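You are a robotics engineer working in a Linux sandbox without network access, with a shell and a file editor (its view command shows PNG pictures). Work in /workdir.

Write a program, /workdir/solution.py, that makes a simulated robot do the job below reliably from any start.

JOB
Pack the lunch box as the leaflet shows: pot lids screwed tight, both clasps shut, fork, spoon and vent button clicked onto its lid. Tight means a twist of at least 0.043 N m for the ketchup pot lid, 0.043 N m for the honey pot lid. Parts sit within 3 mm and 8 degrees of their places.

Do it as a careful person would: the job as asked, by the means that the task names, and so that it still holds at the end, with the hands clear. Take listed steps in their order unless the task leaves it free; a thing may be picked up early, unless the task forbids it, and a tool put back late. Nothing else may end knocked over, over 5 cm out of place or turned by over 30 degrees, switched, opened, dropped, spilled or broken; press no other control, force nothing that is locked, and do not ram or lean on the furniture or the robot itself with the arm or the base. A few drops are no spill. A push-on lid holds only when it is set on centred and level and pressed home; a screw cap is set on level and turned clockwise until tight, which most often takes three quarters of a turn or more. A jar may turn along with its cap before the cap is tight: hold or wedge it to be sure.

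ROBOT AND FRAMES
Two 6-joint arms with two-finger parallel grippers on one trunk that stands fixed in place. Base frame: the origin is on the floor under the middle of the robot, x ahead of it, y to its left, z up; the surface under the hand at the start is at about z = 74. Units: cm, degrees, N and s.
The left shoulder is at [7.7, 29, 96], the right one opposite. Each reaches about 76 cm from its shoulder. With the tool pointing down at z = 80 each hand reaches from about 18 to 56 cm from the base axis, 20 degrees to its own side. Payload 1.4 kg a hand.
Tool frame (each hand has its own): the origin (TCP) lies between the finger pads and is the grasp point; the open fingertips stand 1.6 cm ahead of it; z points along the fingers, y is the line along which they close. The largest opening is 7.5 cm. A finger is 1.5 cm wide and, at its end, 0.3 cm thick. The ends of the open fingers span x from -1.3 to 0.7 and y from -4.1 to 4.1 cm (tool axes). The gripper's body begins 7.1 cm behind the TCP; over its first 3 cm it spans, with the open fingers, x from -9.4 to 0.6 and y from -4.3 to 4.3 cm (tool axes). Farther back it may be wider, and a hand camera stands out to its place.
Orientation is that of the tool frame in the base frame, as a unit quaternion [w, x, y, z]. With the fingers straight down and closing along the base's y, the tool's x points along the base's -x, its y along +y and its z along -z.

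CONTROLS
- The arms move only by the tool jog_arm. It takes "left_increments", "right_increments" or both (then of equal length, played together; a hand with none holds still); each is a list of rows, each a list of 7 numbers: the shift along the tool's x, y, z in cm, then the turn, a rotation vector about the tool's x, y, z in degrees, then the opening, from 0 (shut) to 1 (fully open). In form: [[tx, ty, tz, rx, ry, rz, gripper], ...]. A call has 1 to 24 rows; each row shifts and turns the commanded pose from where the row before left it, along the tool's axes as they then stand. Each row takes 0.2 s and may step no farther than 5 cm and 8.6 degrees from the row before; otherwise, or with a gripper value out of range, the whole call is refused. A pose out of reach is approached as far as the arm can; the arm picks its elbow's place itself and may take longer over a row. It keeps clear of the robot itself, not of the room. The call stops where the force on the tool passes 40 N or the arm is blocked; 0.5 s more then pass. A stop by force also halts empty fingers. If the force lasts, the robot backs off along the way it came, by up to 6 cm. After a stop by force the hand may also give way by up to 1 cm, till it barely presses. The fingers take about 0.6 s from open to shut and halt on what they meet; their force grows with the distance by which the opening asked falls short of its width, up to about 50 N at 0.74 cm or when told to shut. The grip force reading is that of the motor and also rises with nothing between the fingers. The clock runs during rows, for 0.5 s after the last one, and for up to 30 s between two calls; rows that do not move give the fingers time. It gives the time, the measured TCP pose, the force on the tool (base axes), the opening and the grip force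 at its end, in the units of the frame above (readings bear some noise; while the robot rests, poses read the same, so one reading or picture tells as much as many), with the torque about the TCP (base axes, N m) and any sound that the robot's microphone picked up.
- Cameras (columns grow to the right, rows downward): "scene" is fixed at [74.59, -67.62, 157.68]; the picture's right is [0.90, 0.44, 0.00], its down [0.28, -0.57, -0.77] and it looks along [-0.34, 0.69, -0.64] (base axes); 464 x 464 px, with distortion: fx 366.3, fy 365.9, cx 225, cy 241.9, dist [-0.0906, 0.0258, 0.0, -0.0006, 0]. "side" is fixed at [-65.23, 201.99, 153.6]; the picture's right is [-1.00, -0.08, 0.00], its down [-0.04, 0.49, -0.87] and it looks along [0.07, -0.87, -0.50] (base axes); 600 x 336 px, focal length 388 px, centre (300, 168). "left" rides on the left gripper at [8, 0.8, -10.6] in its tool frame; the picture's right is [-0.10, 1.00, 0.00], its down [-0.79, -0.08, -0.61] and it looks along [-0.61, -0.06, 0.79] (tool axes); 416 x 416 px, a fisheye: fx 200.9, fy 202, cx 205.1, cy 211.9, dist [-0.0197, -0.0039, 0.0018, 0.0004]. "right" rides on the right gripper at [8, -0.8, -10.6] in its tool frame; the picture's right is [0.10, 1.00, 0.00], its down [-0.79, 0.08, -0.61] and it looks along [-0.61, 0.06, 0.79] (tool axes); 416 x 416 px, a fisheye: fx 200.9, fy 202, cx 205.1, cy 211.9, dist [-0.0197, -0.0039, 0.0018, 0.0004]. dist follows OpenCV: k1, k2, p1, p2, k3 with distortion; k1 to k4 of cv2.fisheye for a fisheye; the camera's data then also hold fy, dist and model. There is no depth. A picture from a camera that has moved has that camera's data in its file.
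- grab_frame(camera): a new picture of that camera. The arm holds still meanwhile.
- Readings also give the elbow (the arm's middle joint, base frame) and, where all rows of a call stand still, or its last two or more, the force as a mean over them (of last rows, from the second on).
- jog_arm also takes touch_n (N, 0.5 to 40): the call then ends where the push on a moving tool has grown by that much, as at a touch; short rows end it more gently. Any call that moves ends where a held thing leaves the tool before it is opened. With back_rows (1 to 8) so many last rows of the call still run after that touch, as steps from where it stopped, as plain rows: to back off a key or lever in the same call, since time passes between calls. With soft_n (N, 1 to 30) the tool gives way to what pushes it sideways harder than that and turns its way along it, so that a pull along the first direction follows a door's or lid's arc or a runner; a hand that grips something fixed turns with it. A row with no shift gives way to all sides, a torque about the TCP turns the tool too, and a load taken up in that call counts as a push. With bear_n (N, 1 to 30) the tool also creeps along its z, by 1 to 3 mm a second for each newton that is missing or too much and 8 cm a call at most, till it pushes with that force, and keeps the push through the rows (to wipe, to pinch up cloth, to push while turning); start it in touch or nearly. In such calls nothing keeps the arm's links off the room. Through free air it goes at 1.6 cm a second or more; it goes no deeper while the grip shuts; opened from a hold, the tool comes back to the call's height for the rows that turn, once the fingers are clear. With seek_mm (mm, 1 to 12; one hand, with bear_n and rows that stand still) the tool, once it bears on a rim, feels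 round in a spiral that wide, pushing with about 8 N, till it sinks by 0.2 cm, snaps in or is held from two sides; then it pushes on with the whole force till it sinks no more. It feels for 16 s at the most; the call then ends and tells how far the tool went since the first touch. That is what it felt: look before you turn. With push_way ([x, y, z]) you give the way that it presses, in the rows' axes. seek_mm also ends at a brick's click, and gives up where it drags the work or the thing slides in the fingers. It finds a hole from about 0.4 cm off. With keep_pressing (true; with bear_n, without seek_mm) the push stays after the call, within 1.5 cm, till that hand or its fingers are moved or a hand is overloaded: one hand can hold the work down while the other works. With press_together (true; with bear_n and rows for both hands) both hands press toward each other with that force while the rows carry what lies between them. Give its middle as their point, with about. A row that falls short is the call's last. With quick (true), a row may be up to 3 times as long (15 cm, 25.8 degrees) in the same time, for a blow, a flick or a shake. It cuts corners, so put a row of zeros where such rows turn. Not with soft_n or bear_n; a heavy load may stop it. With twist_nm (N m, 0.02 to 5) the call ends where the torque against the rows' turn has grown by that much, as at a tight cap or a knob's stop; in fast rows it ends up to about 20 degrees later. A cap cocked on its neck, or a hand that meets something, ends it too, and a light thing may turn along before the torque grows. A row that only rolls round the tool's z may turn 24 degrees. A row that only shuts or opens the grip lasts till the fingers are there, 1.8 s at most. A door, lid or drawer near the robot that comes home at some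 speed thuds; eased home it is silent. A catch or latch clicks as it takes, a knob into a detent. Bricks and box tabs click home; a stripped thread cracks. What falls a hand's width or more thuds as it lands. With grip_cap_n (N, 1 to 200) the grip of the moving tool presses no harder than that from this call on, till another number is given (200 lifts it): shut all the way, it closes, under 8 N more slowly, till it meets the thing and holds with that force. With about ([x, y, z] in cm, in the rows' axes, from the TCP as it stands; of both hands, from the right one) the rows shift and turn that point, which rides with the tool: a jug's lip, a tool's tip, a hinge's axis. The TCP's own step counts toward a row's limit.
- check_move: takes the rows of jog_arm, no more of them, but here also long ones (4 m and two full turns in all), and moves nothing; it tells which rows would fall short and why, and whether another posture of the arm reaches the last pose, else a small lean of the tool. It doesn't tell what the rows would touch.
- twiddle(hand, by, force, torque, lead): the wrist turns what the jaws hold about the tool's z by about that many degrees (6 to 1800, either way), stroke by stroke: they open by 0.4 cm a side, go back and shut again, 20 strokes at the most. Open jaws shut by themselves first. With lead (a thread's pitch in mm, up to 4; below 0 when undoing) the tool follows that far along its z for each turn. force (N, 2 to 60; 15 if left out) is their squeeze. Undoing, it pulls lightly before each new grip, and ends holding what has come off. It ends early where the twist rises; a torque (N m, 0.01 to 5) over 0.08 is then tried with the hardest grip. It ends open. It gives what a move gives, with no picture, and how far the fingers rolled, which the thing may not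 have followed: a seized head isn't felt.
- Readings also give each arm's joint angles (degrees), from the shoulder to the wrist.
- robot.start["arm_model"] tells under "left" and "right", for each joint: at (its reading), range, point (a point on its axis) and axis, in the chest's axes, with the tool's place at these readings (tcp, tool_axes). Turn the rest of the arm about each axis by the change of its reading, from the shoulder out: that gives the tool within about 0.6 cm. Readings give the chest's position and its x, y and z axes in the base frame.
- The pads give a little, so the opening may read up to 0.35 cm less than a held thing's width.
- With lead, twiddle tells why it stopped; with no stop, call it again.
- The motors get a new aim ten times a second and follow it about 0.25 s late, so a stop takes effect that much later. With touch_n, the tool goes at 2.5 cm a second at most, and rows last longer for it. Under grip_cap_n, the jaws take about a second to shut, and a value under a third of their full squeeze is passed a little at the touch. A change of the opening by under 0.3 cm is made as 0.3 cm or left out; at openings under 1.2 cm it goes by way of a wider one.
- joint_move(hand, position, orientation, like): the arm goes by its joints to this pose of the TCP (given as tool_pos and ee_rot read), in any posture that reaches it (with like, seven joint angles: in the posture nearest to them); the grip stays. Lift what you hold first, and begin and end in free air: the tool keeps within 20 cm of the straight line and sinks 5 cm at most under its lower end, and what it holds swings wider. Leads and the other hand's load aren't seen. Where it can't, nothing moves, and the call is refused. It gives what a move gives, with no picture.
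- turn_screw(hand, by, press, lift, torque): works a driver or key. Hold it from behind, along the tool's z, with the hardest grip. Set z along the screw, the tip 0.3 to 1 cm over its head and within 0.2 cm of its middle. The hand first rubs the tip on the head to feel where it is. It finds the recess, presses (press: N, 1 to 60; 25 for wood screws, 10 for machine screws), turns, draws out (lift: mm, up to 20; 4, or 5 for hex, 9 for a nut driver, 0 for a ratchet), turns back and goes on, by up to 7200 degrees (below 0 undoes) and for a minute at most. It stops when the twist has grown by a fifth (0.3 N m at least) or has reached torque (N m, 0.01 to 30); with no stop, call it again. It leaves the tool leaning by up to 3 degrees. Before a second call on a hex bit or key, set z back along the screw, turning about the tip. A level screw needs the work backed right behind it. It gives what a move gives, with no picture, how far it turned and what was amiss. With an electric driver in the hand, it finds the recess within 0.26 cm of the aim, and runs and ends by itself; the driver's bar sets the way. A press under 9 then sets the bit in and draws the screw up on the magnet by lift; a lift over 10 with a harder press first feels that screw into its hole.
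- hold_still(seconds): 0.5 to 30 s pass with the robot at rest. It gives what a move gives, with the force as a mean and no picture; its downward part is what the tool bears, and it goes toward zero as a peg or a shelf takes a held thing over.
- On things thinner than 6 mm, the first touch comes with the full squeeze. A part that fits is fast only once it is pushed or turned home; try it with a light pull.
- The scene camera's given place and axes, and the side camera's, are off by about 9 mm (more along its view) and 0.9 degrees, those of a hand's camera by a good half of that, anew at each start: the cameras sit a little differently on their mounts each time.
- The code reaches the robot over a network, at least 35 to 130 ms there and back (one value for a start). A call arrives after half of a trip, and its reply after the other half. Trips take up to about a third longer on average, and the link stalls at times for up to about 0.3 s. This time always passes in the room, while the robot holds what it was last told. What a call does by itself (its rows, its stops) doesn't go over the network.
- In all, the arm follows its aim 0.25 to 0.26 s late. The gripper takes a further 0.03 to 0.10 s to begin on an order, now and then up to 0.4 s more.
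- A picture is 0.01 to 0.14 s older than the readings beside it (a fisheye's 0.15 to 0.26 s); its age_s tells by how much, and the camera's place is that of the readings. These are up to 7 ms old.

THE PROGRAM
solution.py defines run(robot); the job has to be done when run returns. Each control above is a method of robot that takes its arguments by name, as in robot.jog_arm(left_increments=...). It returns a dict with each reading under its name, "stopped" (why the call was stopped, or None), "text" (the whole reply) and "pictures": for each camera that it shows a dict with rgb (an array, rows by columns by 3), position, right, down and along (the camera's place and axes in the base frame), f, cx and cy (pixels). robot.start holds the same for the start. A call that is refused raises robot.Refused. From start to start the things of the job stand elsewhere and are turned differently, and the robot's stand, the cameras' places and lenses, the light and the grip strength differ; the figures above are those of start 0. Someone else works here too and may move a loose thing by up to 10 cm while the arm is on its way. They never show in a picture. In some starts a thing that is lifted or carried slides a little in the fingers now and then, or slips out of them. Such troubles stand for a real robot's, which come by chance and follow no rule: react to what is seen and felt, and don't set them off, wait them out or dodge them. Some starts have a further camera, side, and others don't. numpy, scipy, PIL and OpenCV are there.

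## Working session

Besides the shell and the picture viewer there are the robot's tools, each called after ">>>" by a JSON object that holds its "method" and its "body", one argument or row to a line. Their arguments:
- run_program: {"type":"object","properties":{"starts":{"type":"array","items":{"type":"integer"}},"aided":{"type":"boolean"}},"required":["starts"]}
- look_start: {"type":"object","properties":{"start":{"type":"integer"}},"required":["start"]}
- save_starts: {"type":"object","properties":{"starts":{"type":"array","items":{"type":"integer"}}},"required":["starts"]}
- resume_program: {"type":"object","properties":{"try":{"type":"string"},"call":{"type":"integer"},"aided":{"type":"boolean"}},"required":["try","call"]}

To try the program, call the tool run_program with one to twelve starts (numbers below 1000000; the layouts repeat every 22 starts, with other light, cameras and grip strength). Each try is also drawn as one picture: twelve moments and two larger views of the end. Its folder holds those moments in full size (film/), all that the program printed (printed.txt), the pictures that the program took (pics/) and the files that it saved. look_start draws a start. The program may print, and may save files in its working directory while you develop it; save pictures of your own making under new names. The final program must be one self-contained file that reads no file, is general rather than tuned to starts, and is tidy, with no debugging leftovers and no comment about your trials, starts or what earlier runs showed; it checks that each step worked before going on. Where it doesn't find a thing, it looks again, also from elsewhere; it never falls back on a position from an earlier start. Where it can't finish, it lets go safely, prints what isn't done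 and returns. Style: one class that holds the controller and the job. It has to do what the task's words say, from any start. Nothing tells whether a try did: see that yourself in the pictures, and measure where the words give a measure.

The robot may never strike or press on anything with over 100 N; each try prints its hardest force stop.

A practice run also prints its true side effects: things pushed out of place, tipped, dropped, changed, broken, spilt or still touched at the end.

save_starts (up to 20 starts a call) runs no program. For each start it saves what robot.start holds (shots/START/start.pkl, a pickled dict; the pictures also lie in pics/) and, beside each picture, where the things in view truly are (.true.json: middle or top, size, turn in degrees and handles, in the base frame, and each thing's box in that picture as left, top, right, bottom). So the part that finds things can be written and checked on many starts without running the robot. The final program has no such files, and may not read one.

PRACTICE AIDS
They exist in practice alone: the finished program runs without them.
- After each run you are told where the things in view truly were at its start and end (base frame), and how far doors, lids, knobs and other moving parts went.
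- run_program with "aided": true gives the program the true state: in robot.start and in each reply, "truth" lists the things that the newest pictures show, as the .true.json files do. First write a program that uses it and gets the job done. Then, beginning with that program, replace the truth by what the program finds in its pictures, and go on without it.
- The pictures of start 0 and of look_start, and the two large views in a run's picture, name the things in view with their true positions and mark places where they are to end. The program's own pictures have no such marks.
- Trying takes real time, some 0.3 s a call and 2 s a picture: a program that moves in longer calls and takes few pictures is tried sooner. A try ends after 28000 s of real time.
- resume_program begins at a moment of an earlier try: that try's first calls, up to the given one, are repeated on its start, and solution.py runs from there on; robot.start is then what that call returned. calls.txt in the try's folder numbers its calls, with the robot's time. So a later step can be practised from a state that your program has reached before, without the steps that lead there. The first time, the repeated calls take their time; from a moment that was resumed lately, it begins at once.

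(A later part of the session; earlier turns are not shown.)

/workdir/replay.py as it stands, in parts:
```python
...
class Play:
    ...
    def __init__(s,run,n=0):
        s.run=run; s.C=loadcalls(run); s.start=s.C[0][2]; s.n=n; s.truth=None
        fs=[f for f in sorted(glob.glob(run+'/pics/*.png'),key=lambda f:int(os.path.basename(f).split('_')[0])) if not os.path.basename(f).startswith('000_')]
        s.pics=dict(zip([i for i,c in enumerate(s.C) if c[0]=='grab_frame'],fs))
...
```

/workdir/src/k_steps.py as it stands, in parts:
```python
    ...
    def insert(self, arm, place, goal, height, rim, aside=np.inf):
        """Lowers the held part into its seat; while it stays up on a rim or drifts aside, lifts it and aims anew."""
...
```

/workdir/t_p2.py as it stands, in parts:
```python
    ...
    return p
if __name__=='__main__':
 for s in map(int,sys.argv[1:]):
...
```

>>> {"method": "run_program", "body": {
  "starts": [74,75,76,77,78,79,80,81,82,83],
  "aided": false
}}

```text
start 74: the program ran to its end; ended at 1616 s after 1028 calls; force stops 0; side effects: none; picture: runs/061_start74/film.png
truly, at the start (base frame, cm): lunch box middle [53.1, -14.6, 77.6], turned -90.0 degrees; divider middle [53.5, -34.9, 77.5], turned -90.0 degrees; divider middle [53.5, -39.3, 77.5], turned -90.0 degrees; ice pack middle [57.2, -50.3, 75.5], turned -126.0 degrees; egg bread finger middle [36.4, -40.0, 75.6], turned -87.0 degrees; egg bread finger middle [34.0, -46.6, 75.6], turned 97.0 degrees; pink snack cup middle [41.2, -55.2, 75.3], turned -177.0 degrees; purple snack cup middle [33.5, -31.8, 76.1], turned -90.0 degrees; cherry tomato middle [41.2, -33.0, 76.2], turned -90.0 degrees; round cheese middle [27.4, -10.4, 75.5], turned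 10.0 degrees; ketchup pot middle [47.7, 1.5, 76.5], turned 179.0 degrees; honey pot middle [30.1, 1.0, 76.5], turned -170.0 degrees; lunch box lid middle [54.1, 20.3, 76.0], turned -20.0 degrees; ketchup pot lid middle [60.8, 2.3, 75.4], turned -103.0 degrees; honey pot lid middle [31.2, 17.3, 75.4], turned 104.0 degrees; lunch fork middle [40.9, -6.5, 75.3], turned -90.0 degrees
truly, at the end (base frame, cm): lunch box middle [39.8, -9.6, 77.6], turned -81.0 degrees; divider middle [39.3, -5.8, 77.4], turned -81.0 degrees; divider middle [40.3, -13.4, 77.4], turned -81.0 degrees; pink snack cup middle [43.3, -9.1, 76.5], turned -141.0 degrees; purple snack cup middle [36.2, -10.0, 76.5], turned -72.0 degrees; ketchup pot middle [44.5, -16.8, 76.9], turned -134.0 degrees; honey pot middle [37.4, -17.9, 76.9], turned -88.0 degrees; lunch box lid middle [39.7, -9.7, 81.4], turned -81.0 degrees; ketchup pot lid middle [44.5, -16.8, 78.3], turned 30.0 degrees; honey pot lid middle [37.4, -17.9, 78.3], turned -137.0 degrees; lunch fork middle [44.1, -9.0, 81.6], turned -81.0 degrees; lunch spoon middle [35.4, -10.3, 81.6], turned -81.0 degrees; vent button middle [38.5, -1.8, 81.7], turned 116.0 degrees; right lunch box clasp middle [41.6, -21.6, 80.3], turned to -0.0 degrees (shut 0.0, open 100.0); egg carrier middle [52.5, 47.5, 77.0], turned -90.0 degrees; divider stand middle [53.5, -36.9, 75.7], turned -91.0 degrees
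truly, parts that move: right lunch box clasp turns from 0 (shut) to 100 (open) degrees: -0 at the start, -0 to -0 on the way, -0 at the end
Trying again: the box has been moved.
Trying again: the cheese has slipped out of the fingers.
Trying again: the tomato has slipped out of the fingers.
The lunch box is packed.

start 75: the program ran to its end; ended at 1421 s after 940 calls; force stops 0; side effects: none; picture: runs/061_start75/film.png
truly, at the start (base frame, cm): lunch box middle [52.1, -9.6, 77.6], turned 93.0 degrees; divider middle [49.4, -28.4, 77.5], turned -90.0 degrees; divider middle [49.4, -32.8, 77.5], turned -90.0 degrees; ice pack middle [34.2, -48.5, 74.7], turned -91.0 degrees; egg bread finger middle [49.2, -39.9, 75.6], turned 66.0 degrees; egg bread finger middle [27.7, -39.3, 75.6], turned 89.0 degrees; pink snack cup middle [26.2, -15.3, 76.1], turned 138.0 degrees; purple snack cup middle [28.3, -32.1, 76.1], turned 91.0 degrees; cherry tomato middle [37.1, -26.6, 76.2], turned -90.0 degrees; round cheese middle [32.4, -5.3, 75.8], turned 91.0 degrees; ketchup pot middle [26.3, -2.3, 76.5], turned -9.0 degrees; honey pot middle [22.0, 13.9, 76.1], turned -74.0 degrees; lunch box lid middle [48.0, 24.4, 76.2], turned 72.0 degrees; ketchup pot lid middle [29.8, 13.6, 75.4], turned -92.0 degrees; honey pot lid middle [24.7, 25.2, 75.4], turned -30.0 degrees; lunch fork middle [36.7, -0.1, 75.3], turned -90.0 degrees
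truly, at the end (base frame, cm): lunch box middle [41.8, -6.3, 77.6], turned 113.0 degrees; divider middle [40.4, -2.7, 77.4], turned -67.0 degrees; divider middle [43.3, -9.8, 77.4], turned -67.0 degrees; ice pack middle [44.6, -13.5, 75.9], turned -67.0 degrees; round cheese middle [45.1, -4.9, 76.6], turned 56.0 degrees; lunch box lid middle [41.8, -6.3, 81.4], turned 113.0 degrees; ketchup pot lid middle [35.4, -0.5, 78.3], turned 107.0 degrees; lunch fork middle [37.8, -8.0, 81.6], turned 113.0 degrees; lunch spoon middle [45.9, -4.6, 81.6], turned 113.0 degrees; vent button middle [44.9, -13.7, 81.7], turned 144.0 degrees; divider stand middle [49.4, -30.5, 75.7], turned -90.0 degrees; left lunch box clasp middle [46.5, -17.5, 80.3], turned to -0.0 degrees (shut 0.0, open 100.0); egg carrier middle [47.5, 52.5, 77.0], turned -90.0 degrees; red napkin middle [45.6, -62.2, 75.6], its own corners [[41.7, -65.0, 74.1], [36.1, -58.5, 74.1], [43.7, -52.6, 75.0], [56.6, -71.2, 74.1]], 27% lying open; right lunch box clasp middle [37.1, 4.9, 80.3], turned to -0.0 degrees (shut 0.0, open 100.0); lunch box board middle [40.9, -8.1, 74.4], turned -90.0 degrees
truly, parts that move: left lunch box clasp turns from 0 (shut) to 100 (open) degrees: -0 at the start, -0 to -0 on the way, -0 at the end; right lunch box clasp turns from 0 (shut) to 100 (open) degrees: -0 at the start, -0 to -0 on the way, -0 at the end
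The lunch box is packed.

start 76: the program ran to its end; ended at 1534 s after 1037 calls; force stops 0; side effects: none; picture: runs/061_start76/film.png
truly, at the start (base frame, cm): lunch box middle [54.7, -7.2, 77.6], turned -72.0 degrees; divider middle [54.0, -34.3, 77.5], turned -90.0 degrees; divider middle [54.0, -38.7, 77.5], turned -90.0 degrees; ice pack middle [50.0, -49.7, 75.5], turned 126.0 degrees; egg bread finger middle [37.0, -39.5, 75.6], turned -87.0 degrees; egg bread finger middle [33.7, -45.7, 75.6], turned -77.0 degrees; pink snack cup middle [27.6, -21.3, 75.9], turned -157.0 degrees; purple snack cup middle [30.6, -32.3, 76.1], turned -85.0 degrees; cherry tomato middle [41.7, -32.5, 76.2], turned -90.0 degrees; round cheese middle [35.3, 0.6, 75.8], turned -36.0 degrees; ketchup pot middle [27.4, 1.9, 76.2], turned -32.0 degrees; honey pot middle [31.0, 24.4, 76.1], turned 81.0 degrees; lunch box lid middle [51.2, 23.1, 76.1], turned -38.0 degrees; ketchup pot lid middle [27.9, 9.7, 75.2], turned 38.0 degrees; honey pot lid middle [32.7, 17.0, 75.4], turned -90.0 degrees; lunch fork middle [41.3, -6.0, 75.3], turned -90.0 degrees
truly, at the end (base frame, cm): lunch box middle [41.1, -4.9, 77.6], turned -91.0 degrees; divider middle [41.2, -1.0, 77.4], turned -91.0 degrees; divider middle [40.9, -8.9, 77.4], turned -91.0 degrees; egg bread finger middle [41.1, 2.9, 77.4], turned -91.0 degrees; pink snack cup middle [44.7, -4.9, 76.5], turned 135.0 degrees; ketchup pot middle [44.6, -12.8, 76.9], turned 112.0 degrees; honey pot middle [37.2, -12.6, 76.9], turned -76.0 degrees; lunch box lid middle [41.0, -4.9, 81.4], turned -91.0 degrees; ketchup pot lid middle [44.6, -12.8, 78.3], turned -139.0 degrees; lunch fork middle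 [45.5, -5.0, 81.6], turned -91.0 degrees; lunch spoon middle [36.6, -4.8, 81.6], turned -91.0 degrees; vent button middle [41.2, 3.1, 81.7], turned -82.0 degrees; right lunch box clasp middle [40.8, -17.0, 80.3], turned to -0.0 degrees (shut 0.0, open 100.0); egg carrier middle [52.5, 47.5, 77.0], turned -90.0 degrees; divider stand middle [54.0, -36.5, 75.7], turned -90.0 degrees; left lunch box clasp middle [41.3, 7.2, 80.3], turned to -0.0 degrees (shut 0.0, open 100.0)
truly, parts that move: right lunch box clasp turns from 0 (shut) to 100 (open) degrees: -0 at the start, -0 to -0 on the way, -0 at the end; left lunch box clasp turns from 0 (shut) to 100 (open) degrees: -0 at the start, -0 to -0 on the way, -0 at the end
Trying again: the cheese is not where it was.
Trying again: the box lid has slipped out of the fingers.
The lunch box is packed.

start 77: the program ran to its end; ended at 1401 s after 884 calls; force stops 0; side effects: none; picture: runs/061_start77/film.png
truly, at the start (base frame, cm): lunch box middle [54.4, -4.2, 77.6], turned -89.0 degrees; divider middle [55.2, -24.5, 77.5], turned -89.0 degrees; divider middle [55.3, -28.9, 77.5], turned -89.0 degrees; ice pack middle [59.1, -38.1, 75.5], turned -59.0 degrees; egg bread finger middle [38.3, -30.0, 75.6], turned -86.0 degrees; egg bread finger middle [33.1, -39.0, 75.6], turned -172.0 degrees; pink snack cup middle [35.0, -13.0, 76.1], turned -89.0 degrees; purple snack cup middle [30.9, -23.3, 76.1], turned -97.0 degrees; cherry tomato middle [42.9, -22.9, 76.2], turned -89.0 degrees; round cheese middle [47.7, -36.1, 75.8], turned 79.0 degrees; ketchup pot middle [35.4, 2.6, 76.5], turned -75.0 degrees; honey pot middle [34.2, 11.0, 76.5], turned -89.0 degrees; lunch box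 lid middle [50.1, 32.1, 76.2], turned 49.0 degrees; ketchup pot lid middle [33.3, 19.0, 75.4], turned -89.0 degrees; honey pot lid middle [31.7, 33.2, 75.1], turned 40.0 degrees; lunch fork middle [42.1, 3.6, 75.3], turned -89.0 degrees
truly, at the end (base frame, cm): lunch box middle [40.0, -4.7, 77.6], turned -91.0 degrees; divider middle [39.9, -8.7, 77.4], turned -91.0 degrees; divider middle [40.0, -0.9, 77.4], turned -91.0 degrees; ice pack middle [40.1, 3.0, 75.9], turned -91.0 degrees; egg bread finger middle [40.2, 3.0, 79.0], turned -91.0 degrees; egg bread finger middle [40.1, 3.0, 77.4], turned -90.0 degrees; purple snack cup middle [36.4, -4.6, 76.5], turned -112.0 degrees; cherry tomato middle [43.5, -4.7, 77.0], turned 62.0 degrees; round cheese middle [36.5, -4.7, 76.6], turned 120.0 degrees; ketchup pot middle [43.5, -12.6, 76.9], turned 62.0 degrees; honey pot middle [36.4, -12.4, 76.9], turned 18.0 degrees; lunch box lid middle [40.0, -4.8, 81.4], turned -91.0 degrees; ketchup pot lid middle [43.5, -12.6, 78.3], turned 79.0 degrees; honey pot lid middle [36.4, -12.4, 78.3], turned -147.0 degrees; lunch fork middle [44.4, -4.9, 81.6], turned -91.0 degrees; lunch spoon middle [35.6, -4.7, 81.6], turned -90.0 degrees
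The lunch box is packed.

start 78: the program ran to its end; ended at 1442 s after 914 calls; force stops 0; side effects: none; picture: runs/061_start78/film.png
truly, at the start (base frame, cm): lunch box middle [51.5, -5.0, 77.6], turned -87.0 degrees; divider middle [49.1, -24.3, 77.5], turned -91.0 degrees; divider middle [49.0, -28.7, 77.5], turned -91.0 degrees; ice pack middle [40.9, -38.6, 75.5], turned -175.0 degrees; egg bread finger middle [32.0, -29.2, 75.6], turned -88.0 degrees; egg bread finger middle [52.2, -37.7, 75.6], turned -126.0 degrees; pink snack cup middle [29.3, -12.2, 76.1], turned -91.0 degrees; purple snack cup middle [29.2, -21.0, 76.1], turned -91.0 degrees; cherry tomato middle [36.9, -22.3, 76.2], turned -91.0 degrees; round cheese middle [22.3, -23.0, 75.4], turned -107.0 degrees; ketchup pot middle [22.9, 5.4, 76.2], turned -78.0 degrees; honey pot middle [22.9, -4.5, 76.2], turned -85.0 degrees; lunch box lid middle [45.9, 24.5, 76.2], turned -1.0 degrees; ketchup pot lid middle [29.5, 15.4, 75.4], turned 75.0 degrees; honey pot lid middle [26.9, 29.6, 75.4], turned -136.0 degrees; lunch fork middle [36.9, 4.2, 75.3], turned -91.0 degrees
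truly, at the end (base frame, cm): lunch box middle [41.7, -2.1, 77.6], turned -67.0 degrees; divider middle [43.2, -5.7, 77.4], turned -67.0 degrees; divider middle [40.2, 1.4, 77.4], turned -67.0 degrees; ice pack middle [38.8, 5.2, 75.9], turned -67.0 degrees; egg bread finger middle [38.7, 5.1, 77.4], turned -66.0 degrees; pink snack cup middle [45.1, -0.7, 76.5], turned -110.0 degrees; purple snack cup middle [38.4, -3.6, 76.5], turned -94.0 degrees; ketchup pot middle [48.0, -7.9, 76.9], turned 89.0 degrees; honey pot middle [41.4, -10.7, 76.9], turned 100.0 degrees; lunch box lid middle [41.7, -2.2, 81.4], turned -67.0 degrees; ketchup pot lid middle [48.0, -7.9, 78.3], turned -141.0 degrees; honey pot lid middle [41.4, -10.7, 78.3], turned 58.0 degrees; lunch fork middle [45.8, -0.4, 81.6], turned -67.0 degrees; lunch spoon middle [37.7, -3.9, 81.6], turned -68.0 degrees; vent button middle [38.6, 5.2, 81.7], turned 92.0 degrees; divider stand middle [49.1, -26.5, 75.7], turned -91.0 degrees
truly, parts that move: left lunch box clasp turns from 0 (shut) to 100 (open) degrees: 100 at the start, -0 to 100 on the way, -0 at the end; right lunch box clasp turns from 0 (shut) to 100 (open) degrees: 100 at the start, 100 to 100 on the way, 100 at the end
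Trying again: the bread has slipped out of the fingers.
Trying again: the cheese is out of reach.
Trying again: the honey pot is out of reach.
The lunch box is packed.

start 79: the program ran to its end; ended at 1519 s after 983 calls; force stops 1, the hardest at 40 N; side effects: none; picture: runs/061_start79/film.png
truly, at the start (base frame, cm): lunch box middle [51.7, 1.5, 77.6], turned -80.0 degrees; divider middle [49.0, -14.3, 77.5], turned -90.0 degrees; divider middle [49.0, -18.7, 77.5], turned -90.0 degrees; ice pack middle [44.9, -28.2, 75.5], turned -156.0 degrees; egg bread finger middle [27.4, -22.6, 75.6], turned 126.0 degrees; egg bread finger middle [26.2, -30.5, 75.6], turned -89.0 degrees; pink snack cup middle [24.3, -11.9, 76.1], turned -140.0 degrees; purple snack cup middle [59.3, -30.5, 75.7], turned 85.0 degrees; cherry tomato middle [36.7, -12.5, 76.2], turned -90.0 degrees; round cheese middle [24.2, 4.7, 75.8], turned -44.0 degrees; ketchup pot middle [28.5, 14.0, 76.5], turned -90.0 degrees; honey pot middle [41.8, 23.7, 76.5], turned -5.0 degrees; lunch box lid middle [46.3, 41.1, 76.2], turned 100.0 degrees; ketchup pot lid middle [22.1, 29.9, 75.1], turned -61.0 degrees; honey pot lid middle [28.3, 40.7, 75.4], turned 19.0 degrees; lunch fork middle [36.3, 14.0, 75.3], turned -90.0 degrees
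truly, at the end (base frame, cm): lunch box middle [40.1, 1.2, 77.6], turned -106.0 degrees; divider middle [39.0, -2.4, 77.4], turned -106.0 degrees; divider middle [41.1, 5.1, 77.4], turned -106.0 degrees; ice pack middle [42.4, 8.8, 75.9], turned -106.0 degrees; egg bread finger middle [42.1, 8.7, 77.4], turned -105.0 degrees; egg bread finger middle [42.2, 8.9, 79.0], turned 76.0 degrees; pink snack cup middle [43.6, 0.2, 76.5], turned 146.0 degrees; purple snack cup middle [36.6, 2.3, 76.5], turned 85.0 degrees; cherry tomato middle [43.6, 0.3, 77.0], turned -108.0 degrees; round cheese middle [36.6, 2.1, 76.6], turned -29.0 degrees; ketchup pot middle [41.4, -7.3, 76.9], turned -39.0 degrees; honey pot middle [34.5, -5.2, 76.9], turned 46.0 degrees; lunch box lid middle [40.1, 1.2, 81.4], turned -107.0 degrees; ketchup pot lid middle [41.4, -7.3, 78.3], turned 59.0 degrees; honey pot lid middle [34.5, -5.2, 78.3], turned 73.0 degrees; lunch fork middle [44.3, 0.0, 81.6], turned -106.0 degrees
Trying again: the fingers missed the purple cup.
Trying again: the purple cup has slipped out of the fingers.
The lunch box is packed.

start 80: the program ran to its end; ended at 1338 s after 860 calls; force stops 0; side effects: none; picture: runs/061_start80/film.png
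truly, at the start (base frame, cm): lunch box middle [55.2, 3.2, 77.6], turned -90.0 degrees; divider middle [55.9, -17.1, 77.5], turned -90.0 degrees; divider middle [55.9, -21.5, 77.5], turned -90.0 degrees; ice pack middle [59.6, -31.4, 75.5], turned 70.0 degrees; egg bread finger middle [40.1, -22.7, 75.6], turned 74.0 degrees; egg bread finger middle [29.8, -33.2, 75.3], turned 21.0 degrees; pink snack cup middle [33.2, -11.0, 76.1], turned 2.0 degrees; purple snack cup middle [29.4, -19.0, 75.9], turned -75.0 degrees; cherry tomato middle [43.5, -15.4, 76.2], turned -90.0 degrees; round cheese middle [57.3, 20.0, 75.8], turned -79.0 degrees; ketchup pot middle [28.5, 29.4, 76.1], turned 132.0 degrees; honey pot middle [28.6, -2.1, 76.1], turned -165.0 degrees; lunch box lid middle [51.5, 31.7, 76.2], turned 0.0 degrees; ketchup pot lid middle [28.5, 21.6, 75.1], turned -53.0 degrees; honey pot lid middle [33.5, 40.2, 75.3], turned -117.0 degrees; lunch fork middle [42.9, 11.1, 75.3], turned -90.0 degrees
truly, at the end (base frame, cm): lunch box middle [43.4, 1.1, 77.6], turned -66.0 degrees; divider middle [44.9, -2.4, 77.4], turned -66.0 degrees; divider middle [41.7, 4.6, 77.4], turned -65.0 degrees; ice pack middle [40.0, 8.2, 75.9], turned 115.0 degrees; egg bread finger middle [40.2, 8.2, 77.4], turned 115.0 degrees; egg bread finger middle [40.1, 8.2, 79.0], turned 115.0 degrees; pink snack cup middle [46.7, 2.6, 76.5], turned 87.0 degrees; purple snack cup middle [40.1, -0.4, 76.5], turned -109.0 degrees; cherry tomato middle [46.7, 2.6, 77.0], turned -81.0 degrees; ketchup pot middle [50.0, -4.5, 76.9], turned -53.0 degrees; honey pot middle [43.4, -7.4, 76.9], turned -50.0 degrees; lunch box lid middle [43.3, 1.1, 81.4], turned -65.0 degrees; ketchup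 pot lid middle [50.0, -4.5, 78.3], turned 83.0 degrees; honey pot lid middle [43.4, -7.4, 78.3], turned -27.0 degrees; lunch fork middle [47.3, 2.9, 81.6], turned -65.0 degrees; lunch spoon middle [39.3, -0.7, 81.6], turned -65.0 degrees
The lunch box is packed.

start 81: the program ran to its end; ended at 1480 s after 995 calls; force stops 0; side effects: none; picture: runs/061_start81/film.png
truly, at the start (base frame, cm): lunch box middle [55.4, -4.0, 77.6], turned -88.0 degrees; divider middle [56.6, -24.3, 77.5], turned -88.0 degrees; divider middle [56.8, -28.7, 77.5], turned -88.0 degrees; ice pack middle [63.8, -41.9, 75.3], turned -98.0 degrees; egg bread finger middle [39.8, -30.1, 75.6], turned -85.0 degrees; egg bread finger middle [37.1, -40.3, 75.6], turned -74.0 degrees; pink snack cup middle [33.9, -2.9, 76.1], turned 91.0 degrees; purple snack cup middle [31.1, -18.9, 76.1], turned -93.0 degrees; cherry tomato middle [44.3, -22.9, 76.2], turned -88.0 degrees; round cheese middle [25.8, -10.5, 75.0], turned -65.0 degrees; ketchup pot middle [31.2, 33.8, 76.1], turned -20.0 degrees; honey pot middle [34.2, 4.2, 76.5], turned -152.0 degrees; lunch box lid middle [55.2, 30.1, 76.2], turned 94.0 degrees; ketchup pot lid middle [39.7, 13.8, 75.4], turned 113.0 degrees; honey pot lid middle [38.2, 26.2, 75.4], turned -95.0 degrees; lunch fork middle [43.0, 3.6, 75.3], turned -88.0 degrees
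truly, at the end (base frame, cm): lunch box middle [40.8, 1.2, 77.6], turned -91.0 degrees; divider middle [40.6, -2.7, 77.4], turned -91.0 degrees; divider middle [40.8, 5.1, 77.4], turned -91.0 degrees; ice pack middle [40.9, 9.0, 75.9], turned -90.0 degrees; egg bread finger middle [41.0, 9.1, 77.4], turned -91.0 degrees; egg bread finger middle [41.0, 9.1, 79.0], turned -91.0 degrees; pink snack cup middle [44.4, 1.2, 76.5], turned 43.0 degrees; purple snack cup middle [37.1, 1.3, 76.5], turned -126.0 degrees; cherry tomato middle [44.4, 1.2, 77.0], turned -61.0 degrees; round cheese middle [37.0, 1.4, 76.6], turned -69.0 degrees; ketchup pot middle [44.2, -6.6, 76.9], turned -37.0 degrees; honey pot middle [37.0, -6.4, 76.9], turned 46.0 degrees; lunch box lid middle [40.7, 1.2, 81.4], turned -91.0 degrees; ketchup pot lid middle [44.2, -6.6, 78.3], turned -169.0 degrees; honey pot lid middle [37.0, -6.4, 78.3], turned 58.0 degrees; lunch fork middle [45.2, 1.1, 81.6], turned -91.0 degrees
Trying again: the bread has slipped out of the fingers.
The lunch box is packed.

start 82: the program ran to its end; ended at 1384 s after 920 calls; force stops 0; side effects: none; picture: runs/061_start82/film.png
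truly, at the start (base frame, cm): lunch box middle [54.1, -8.3, 77.6], turned -93.0 degrees; divider middle [53.6, -28.6, 77.5], turned -93.0 degrees; divider middle [53.4, -33.0, 77.5], turned -93.0 degrees; ice pack middle [47.2, -44.1, 75.5], turned -180.0 degrees; egg bread finger middle [36.4, -33.0, 75.6], turned -90.0 degrees; egg bread finger middle [38.8, -42.7, 75.6], turned -40.0 degrees; pink snack cup middle [32.3, -16.4, 76.1], turned 172.0 degrees; purple snack cup middle [27.3, -23.8, 75.9], turned 9.0 degrees; cherry tomato middle [41.4, -26.2, 76.2], turned -93.0 degrees; round cheese middle [26.7, -8.5, 75.0], turned 8.0 degrees; ketchup pot middle [35.7, -9.6, 76.5], turned -85.0 degrees; honey pot middle [28.3, 7.6, 76.2], turned -157.0 degrees; lunch box lid middle [51.9, 20.3, 76.2], turned -3.0 degrees; ketchup pot lid middle [33.5, 14.4, 75.4], turned -112.0 degrees; honey pot lid middle [32.4, 25.8, 75.4], turned -162.0 degrees; lunch fork middle [42.3, 0.3, 75.3], turned -93.0 degrees
truly, at the end (base frame, cm): lunch box middle [44.6, -11.9, 77.6], turned -80.0 degrees; divider middle [45.3, -15.6, 77.4], turned -80.0 degrees; divider middle [44.0, -7.9, 77.4], turned -80.0 degrees; ice pack middle [43.3, -4.1, 75.9], turned -81.0 degrees; egg bread finger middle [43.3, -4.0, 79.0], turned -79.0 degrees; egg bread finger middle [43.3, -4.1, 77.4], turned -80.0 degrees; purple snack cup middle [41.0, -12.5, 76.5], turned -44.0 degrees; cherry tomato middle [47.9, -11.3, 77.0], turned -125.0 degrees; round cheese middle [41.0, -12.4, 76.6], turned 20.0 degrees; honey pot middle [42.3, -20.2, 76.9], turned -27.0 degrees; lunch box lid middle [44.6, -11.9, 81.4], turned -80.0 degrees; ketchup pot lid middle [49.3, -18.9, 78.3], turned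 15.0 degrees; lunch fork middle [48.9, -11.1, 81.6], turned -80.0 degrees; lunch spoon middle [40.3, -12.6, 81.6], turned -80.0 degrees; vent button middle [43.2, -4.0, 81.7], turned -99.0 degrees; right lunch box clasp middle [46.6, -23.8, 80.3], turned to -0.0 degrees (shut 0.0, open 100.0)
truly, parts that move: right lunch box clasp turns from 0 (shut) to 100 (open) degrees: -0 at the start, -0 to -0 on the way, -0 at the end
Trying again: the pink cup is not where it was.
The lunch box is packed.

start 83: the program ran to its end; ended at 1459 s after 899 calls; force stops 0; side effects: none; picture: runs/061_start83/film.png
truly, at the start (base frame, cm): lunch box middle [55.5, -1.4, 77.6], turned 104.0 degrees; divider middle [55.5, -27.8, 77.5], turned -89.0 degrees; divider middle [55.6, -32.2, 77.5], turned -89.0 degrees; ice pack middle [63.9, -42.8, 75.5], turned 176.0 degrees; egg bread finger middle [29.5, -42.0, 75.4], turned -168.0 degrees; egg bread finger middle [43.8, -44.2, 75.6], turned -163.0 degrees; pink snack cup middle [51.2, -20.7, 76.1], turned -148.0 degrees; purple snack cup middle [32.9, -31.9, 76.1], turned 108.0 degrees; cherry tomato middle [43.2, -26.3, 76.2], turned -89.0 degrees; round cheese middle [37.2, -20.3, 75.8], turned 37.0 degrees; ketchup pot middle [30.8, -22.9, 76.5], turned -91.0 degrees; honey pot middle [34.1, 7.5, 76.5], turned -89.0 degrees; lunch box lid middle [54.4, 28.0, 76.0], turned 157.0 degrees; ketchup pot lid middle [34.4, 13.5, 75.4], turned -4.0 degrees; honey pot lid middle [29.8, 20.9, 75.4], turned 47.0 degrees; lunch fork middle [42.1, 0.2, 75.3], turned -89.0 degrees
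truly, at the end (base frame, cm): lunch box middle [40.7, -4.1, 77.6], turned 102.0 degrees; divider middle [41.5, -8.0, 77.4], turned -78.0 degrees; divider middle [39.8, -0.3, 77.4], turned -78.0 degrees; ice pack middle [42.4, -11.7, 75.9], turned -78.0 degrees; egg bread finger middle [42.4, -11.8, 77.4], turned -77.0 degrees; egg bread finger middle [42.4, -12.0, 79.0], turned -77.0 degrees; pink snack cup middle [37.1, -4.9, 76.5], turned -122.0 degrees; purple snack cup middle [44.2, -3.4, 76.5], turned 126.0 degrees; cherry tomato middle [37.2, -4.9, 77.0], turned -45.0 degrees; round cheese middle [44.1, -3.3, 76.6], turned -46.0 degrees; ketchup pot middle [35.5, 2.8, 76.9], turned 94.0 degrees; honey pot middle [42.7, 4.3, 76.9], turned 101.0 degrees; lunch box lid middle [40.7, -4.1, 81.4], turned 103.0 degrees; ketchup pot lid middle [35.5, 2.8, 78.3], turned 80.0 degrees; honey pot lid middle [42.7, 4.3, 78.3], turned 128.0 degrees; lunch fork middle [36.4, -5.1, 81.6], turned 102.0 degrees
Trying again: the vent button is not where it was.
The lunch box is packed.
```

```bash
cd /workdir; cmp solution.py final_a.py; ls runs/061_start78 runs/061_start78/film; ls runs/061_start78/pics | wc -l; ls -t runs/061_start78/pics | head -6; tail -3 runs/061_start78/calls.txt | cut -c1-200; python3 -c "
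import cv2,glob
for f in ['runs/061_start78/film.png']+sorted(glob.glob('runs/061_start78/film/*.png'))[-4:]: print(f,cv2.imread(f).shape)"
```

```text
runs/061_start78:
calls.txt
film
film.png
pics
printed.txt
solution.py

runs/061_start78/film:
00_0s.png
01_44s.png
02_97s.png
03_172s.png
04_238s.png
05_327s.png
06_506s.png
07_699s.png
08_867s.png
09_1016s.png
10_1252s.png
11_1442s.png
344
000_left.json
000_left.png
000_right.json
000_right.png
000_scene.json
000_scene.png
912 1436.0 s jog_arm
913 1436.1 s grab_frame
914 1441.5 s jog_arm
runs/061_start78/film.png (1000, 1280, 3)
runs/061_start78/film/08_867s.png (400, 640, 3)
runs/061_start78/film/09_1016s.png (400, 640, 3)
runs/061_start78/film/10_1252s.png (400, 640, 3)
runs/061_start78/film/11_1442s.png (400, 640, 3)
```

View /workdir/runs/061_start78/film.png

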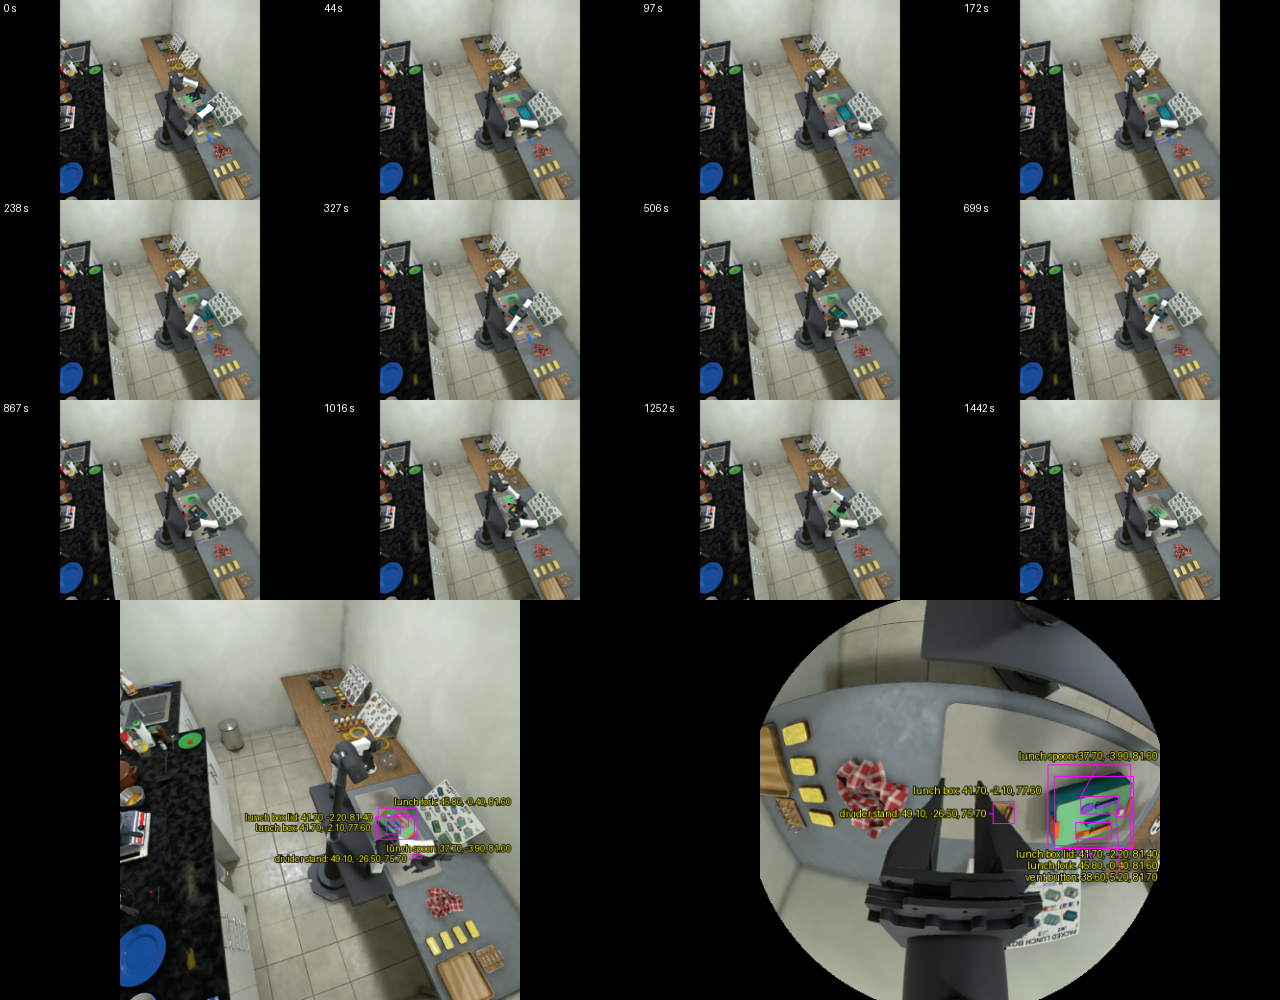

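```bash
cd /workdir && cat > t_pic.py <<'EOF'
"""t_pic.py RUNNO back.. : the n-th last hand pictures of each try, rectified about the box's lid"""
import sys,glob,json,os,cv2,numpy as np
def pics(d): return sorted([f for f in glob.glob(d+'/pics/*.png') if 'scene' not in f and 'side' not in f],key=lambda f:int(os.path.basename(f).split('_')[0]))
def crop(f,n=380):
    im=cv2.imread(f); h=cv2.cvtColor(im,cv2.COLOR_BGR2HSV); m=np.uint8((h[...,0]>50)&(h[...,0]<98)&(h[...,1]>45)&(h[...,2]>60))
    m=cv2.morphologyEx(cv2.morphologyEx(m,cv2.MORPH_OPEN,np.ones((5,5))),cv2.MORPH_CLOSE,np.ones((45,45))); k,lab,st,_=cv2.connectedComponentsWithStats(m); x,y,w,hh,_=st[1+np.argmax(st[1:,4])]
    s=max(w,hh)+50; M=np.float32([[n/s,0,-(x+w/2-s/2)*n/s],[0,n/s,-(y+hh/2-s/2)*n/s]]); o=cv2.warpAffine(im,M,(n,n),flags=cv2.INTER_CUBIC)
    o=(255*(o/255)**.8).astype(np.uint8); cv2.putText(o,f.split('start')[1].replace('/pics/',' '),(4,16),0,.5,(255,255,255),1); return o
if __name__=='__main__':
    ims=[crop(pics(d)[-int(b)]) for d in sorted(glob.glob('runs/%s*'%sys.argv[1])) for b in sys.argv[2:]]
    ims+=[0*ims[0]]*(-len(ims)%5); cv2.imwrite('v/a.png',np.vstack([np.hstack(ims[i:i+5]) for i in range(0,len(ims),5)]))
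EOF
python3 t_pic.py 061_ 1 2
```

```text
(no output)
```

View /workdir/v/a.png

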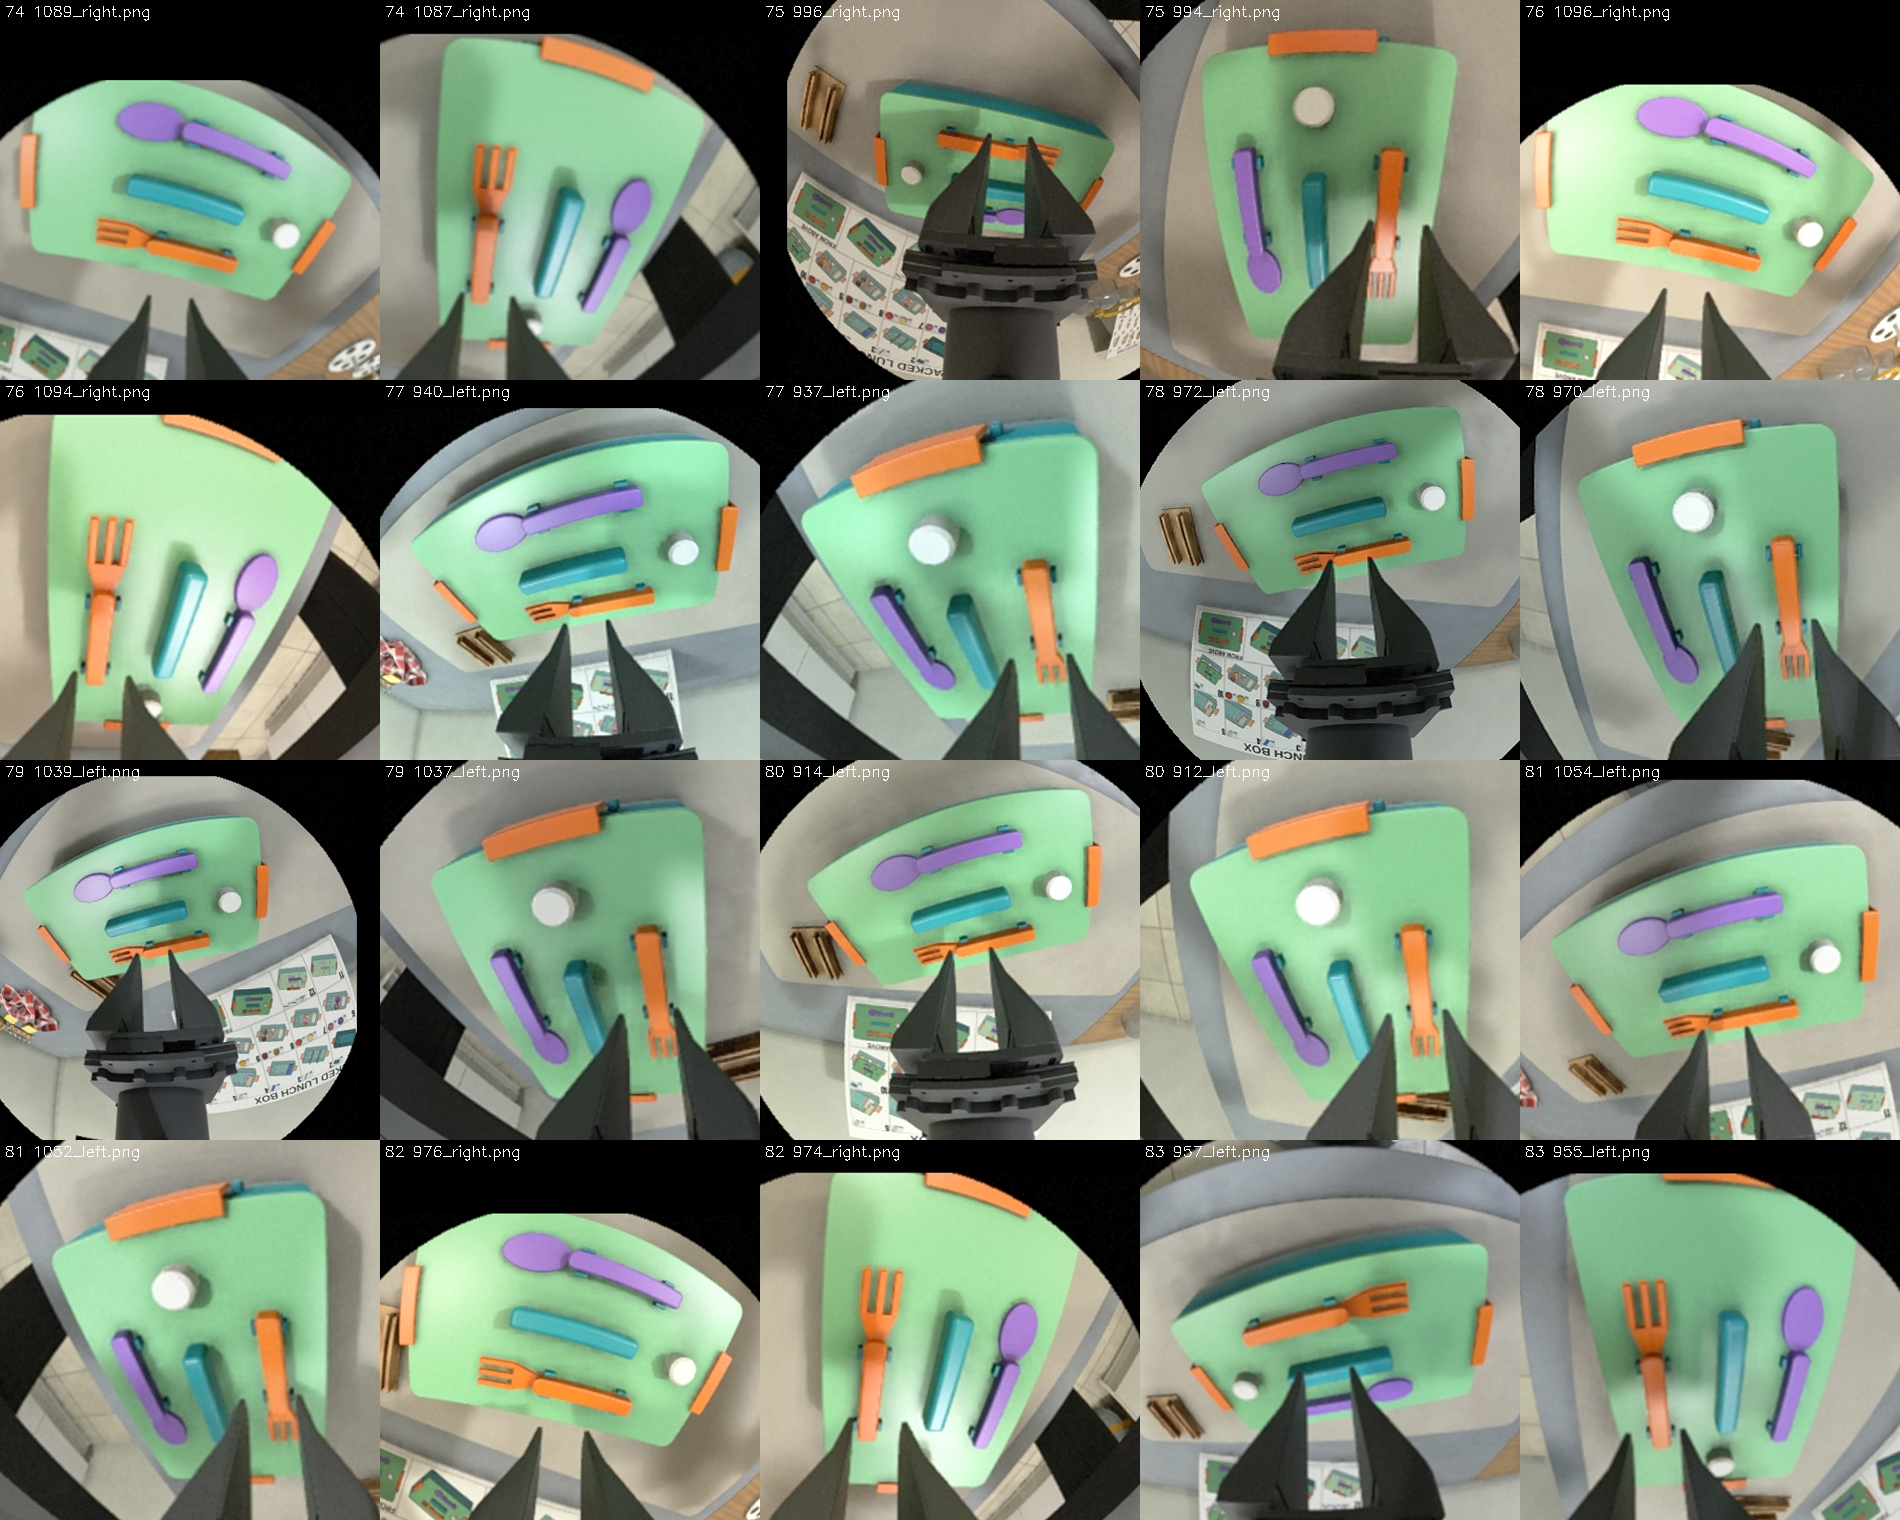

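```bash
cd /workdir && cat > t_m61.py <<'EOF'
import numpy as np
P={'D':[(-3.9,0),(3.9,0)],'I':[(-7.8,0)],'B':[(-7.8,0)],'pk':[(0,3.6)],'pu':[(0,-3.6)],'T':[(0,3.6)],'C':[(0,-3.6)],'K':[(7.8,3.6)],'H':[(7.8,-3.6)],'L':[(0,0)],'F':[(.05,4.425)],'S':[(.05,-4.425)],'V':[(-8.03,0)]}
R='''74 39.8 -9.6 -81|D 39.3 -5.8|D 40.3 -13.4|pk 43.3 -9.1|pu 36.2 -10|K 44.5 -16.8|H 37.4 -17.9|L 39.7 -9.7|F 44.1 -9|S 35.4 -10.3|V 38.5 -1.8
75 41.8 -6.3 113|D 40.4 -2.7|D 43.3 -9.8|I 44.6 -13.5|C 45.1 -4.9|L 41.8 -6.3|K 35.4 -.5|F 37.8 -8|S 45.9 -4.6|V 44.9 -13.7
76 41.1 -4.9 -91|D 41.2 -1|D 40.9 -8.9|B 41.1 2.9|pk 44.7 -4.9|K 44.6 -12.8|H 37.2 -12.6|L 41 -4.9|F 45.5 -5|S 36.6 -4.8|V 41.2 3.1
77 40 -4.7 -91|D 39.9 -8.7|D 40 -.9|I 40.1 3|B 40.2 3|B 40.1 3|pu 36.4 -4.6|T 43.5 -4.7|C 36.5 -4.7|K 43.5 -12.6|H 36.4 -12.4|L 40 -4.8|F 44.4 -4.9|S 35.6 -4.7
78 41.7 -2.1 -67|D 43.2 -5.7|D 40.2 1.4|I 38.8 5.2|B 38.7 5.1|pk 45.1 -.7|pu 38.4 -3.6|K 48 -7.9|H 41.4 -10.7|L 41.7 -2.2|F 45.8 -.4|S 37.7 -3.9|V 38.6 5.2
79 40.1 1.2 -106|D 39 -2.4|D 41.1 5.1|I 42.4 8.8|B 42.1 8.7|B 42.2 8.9|pk 43.6 .2|pu 36.6 2.3|T 43.6 .3|C 36.6 2.1|K 41.4 -7.3|H 34.5 -5.2|L 40.1 1.2|F 44.3 0
80 43.4 1.1 -66|D 44.9 -2.4|D 41.7 4.6|I 40 8.2|B 40.2 8.2|B 40.1 8.2|pk 46.7 2.6|pu 40.1 -.4|T 46.7 2.6|K 50 -4.5|H 43.4 -7.4|L 43.3 1.1|F 47.3 2.9|S 39.3 -.7
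81 40.8 1.2 -91|D 40.6 -2.7|D 40.8 5.1|I 40.9 9|B 41 9.1|B 41 9.1|pk 44.4 1.2|pu 37.1 1.3|T 44.4 1.2|C 37 1.4|K 44.2 -6.6|H 37 -6.4|L 40.7 1.2|F 45.2 1.1
82 44.6 -11.9 -80|D 45.3 -15.6|D 44 -7.9|I 43.3 -4.1|B 43.3 -4|B 43.3 -4.1|pu 41 -12.5|T 47.9 -11.3|C 41 -12.4|H 42.3 -20.2|L 44.6 -11.9|K 49.3 -18.9|F 48.9 -11.1|S 40.3 -12.6|V 43.2 -4
83 40.7 -4.1 102|D 41.5 -8|D 39.8 -.3|I 42.4 -11.7|B 42.4 -11.8|B 42.4 -12|pk 37.1 -4.9|pu 44.2 -3.4|T 37.2 -4.9|C 44.1 -3.3|K 35.5 2.8|H 42.7 4.3|L 40.7 -4.1|F 36.4 -5.1'''
for l in R.split('\n'):
    a,*b=l.split('|'); s,x,y,h=map(float,a.split()); h=np.radians(h); M=np.array([[np.cos(h),np.sin(h)],[-np.sin(h),np.cos(h)]]); o=[]
    for t in b:
        k,u,v=t.split(); q=M@(float(u)-x,float(v)-y); o.append((min(np.hypot(*(q-p)) for p in P[k]),k))
    print(int(s),' '.join('%s %.2f'%(k,d) for d,k in sorted(o)[::-1][:4]))
EOF
python3 t_m61.py
cat > /tmp/p.py <<'EOF'
import sys; sys.path.insert(0,'/workdir')
from t_pic import *
ims=[]
for d in sorted(glob.glob('runs/%s*'%sys.argv[1])):
    F=pics(d); S=[]
    for f in F[len(F)*55//100:]:
        h=cv2.cvtColor(cv2.imread(f),cv2.COLOR_BGR2HSV).astype(int); teal=(h[...,0]>80)&(h[...,0]<100)&(h[...,1]>110)&(h[...,2]>35)
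        red=((h[...,0]<6)|(h[...,0]>172))&(h[...,1]>150)&(h[...,2]>90); S.append((f,teal.sum(),red.sum()))
    k=max(i for i,s in enumerate(S) if s[2]>1500 and s[1]>6000); ims+=[crop(S[k][0]),crop(S[k-1][0])]
cv2.imwrite('v/a.png',np.vstack([np.hstack(ims[i:i+5]) for i in range(0,len(ims),5)]))
EOF
cp /tmp/p.py t_pic2.py; python3 t_pic2.py 061_
```

```text
74 pu 0.17 L 0.14 V 0.14 D 0.12
75 I 0.25 D 0.12 F 0.09 D 0.09
76 H 0.17 D 0.17 B 0.14 S 0.10
77 H 0.14 D 0.12 B 0.12 T 0.12
78 I 0.19 L 0.10 V 0.10 pu 0.09
79 B 0.21 I 0.18 D 0.17 D 0.15
80 I 0.23 F 0.17 K 0.15 H 0.15
81 C 0.24 H 0.15 D 0.13 B 0.12
82 T 0.25 B 0.23 K 0.21 D 0.18
83 B 0.28 F 0.13 C 0.13 B 0.11
```

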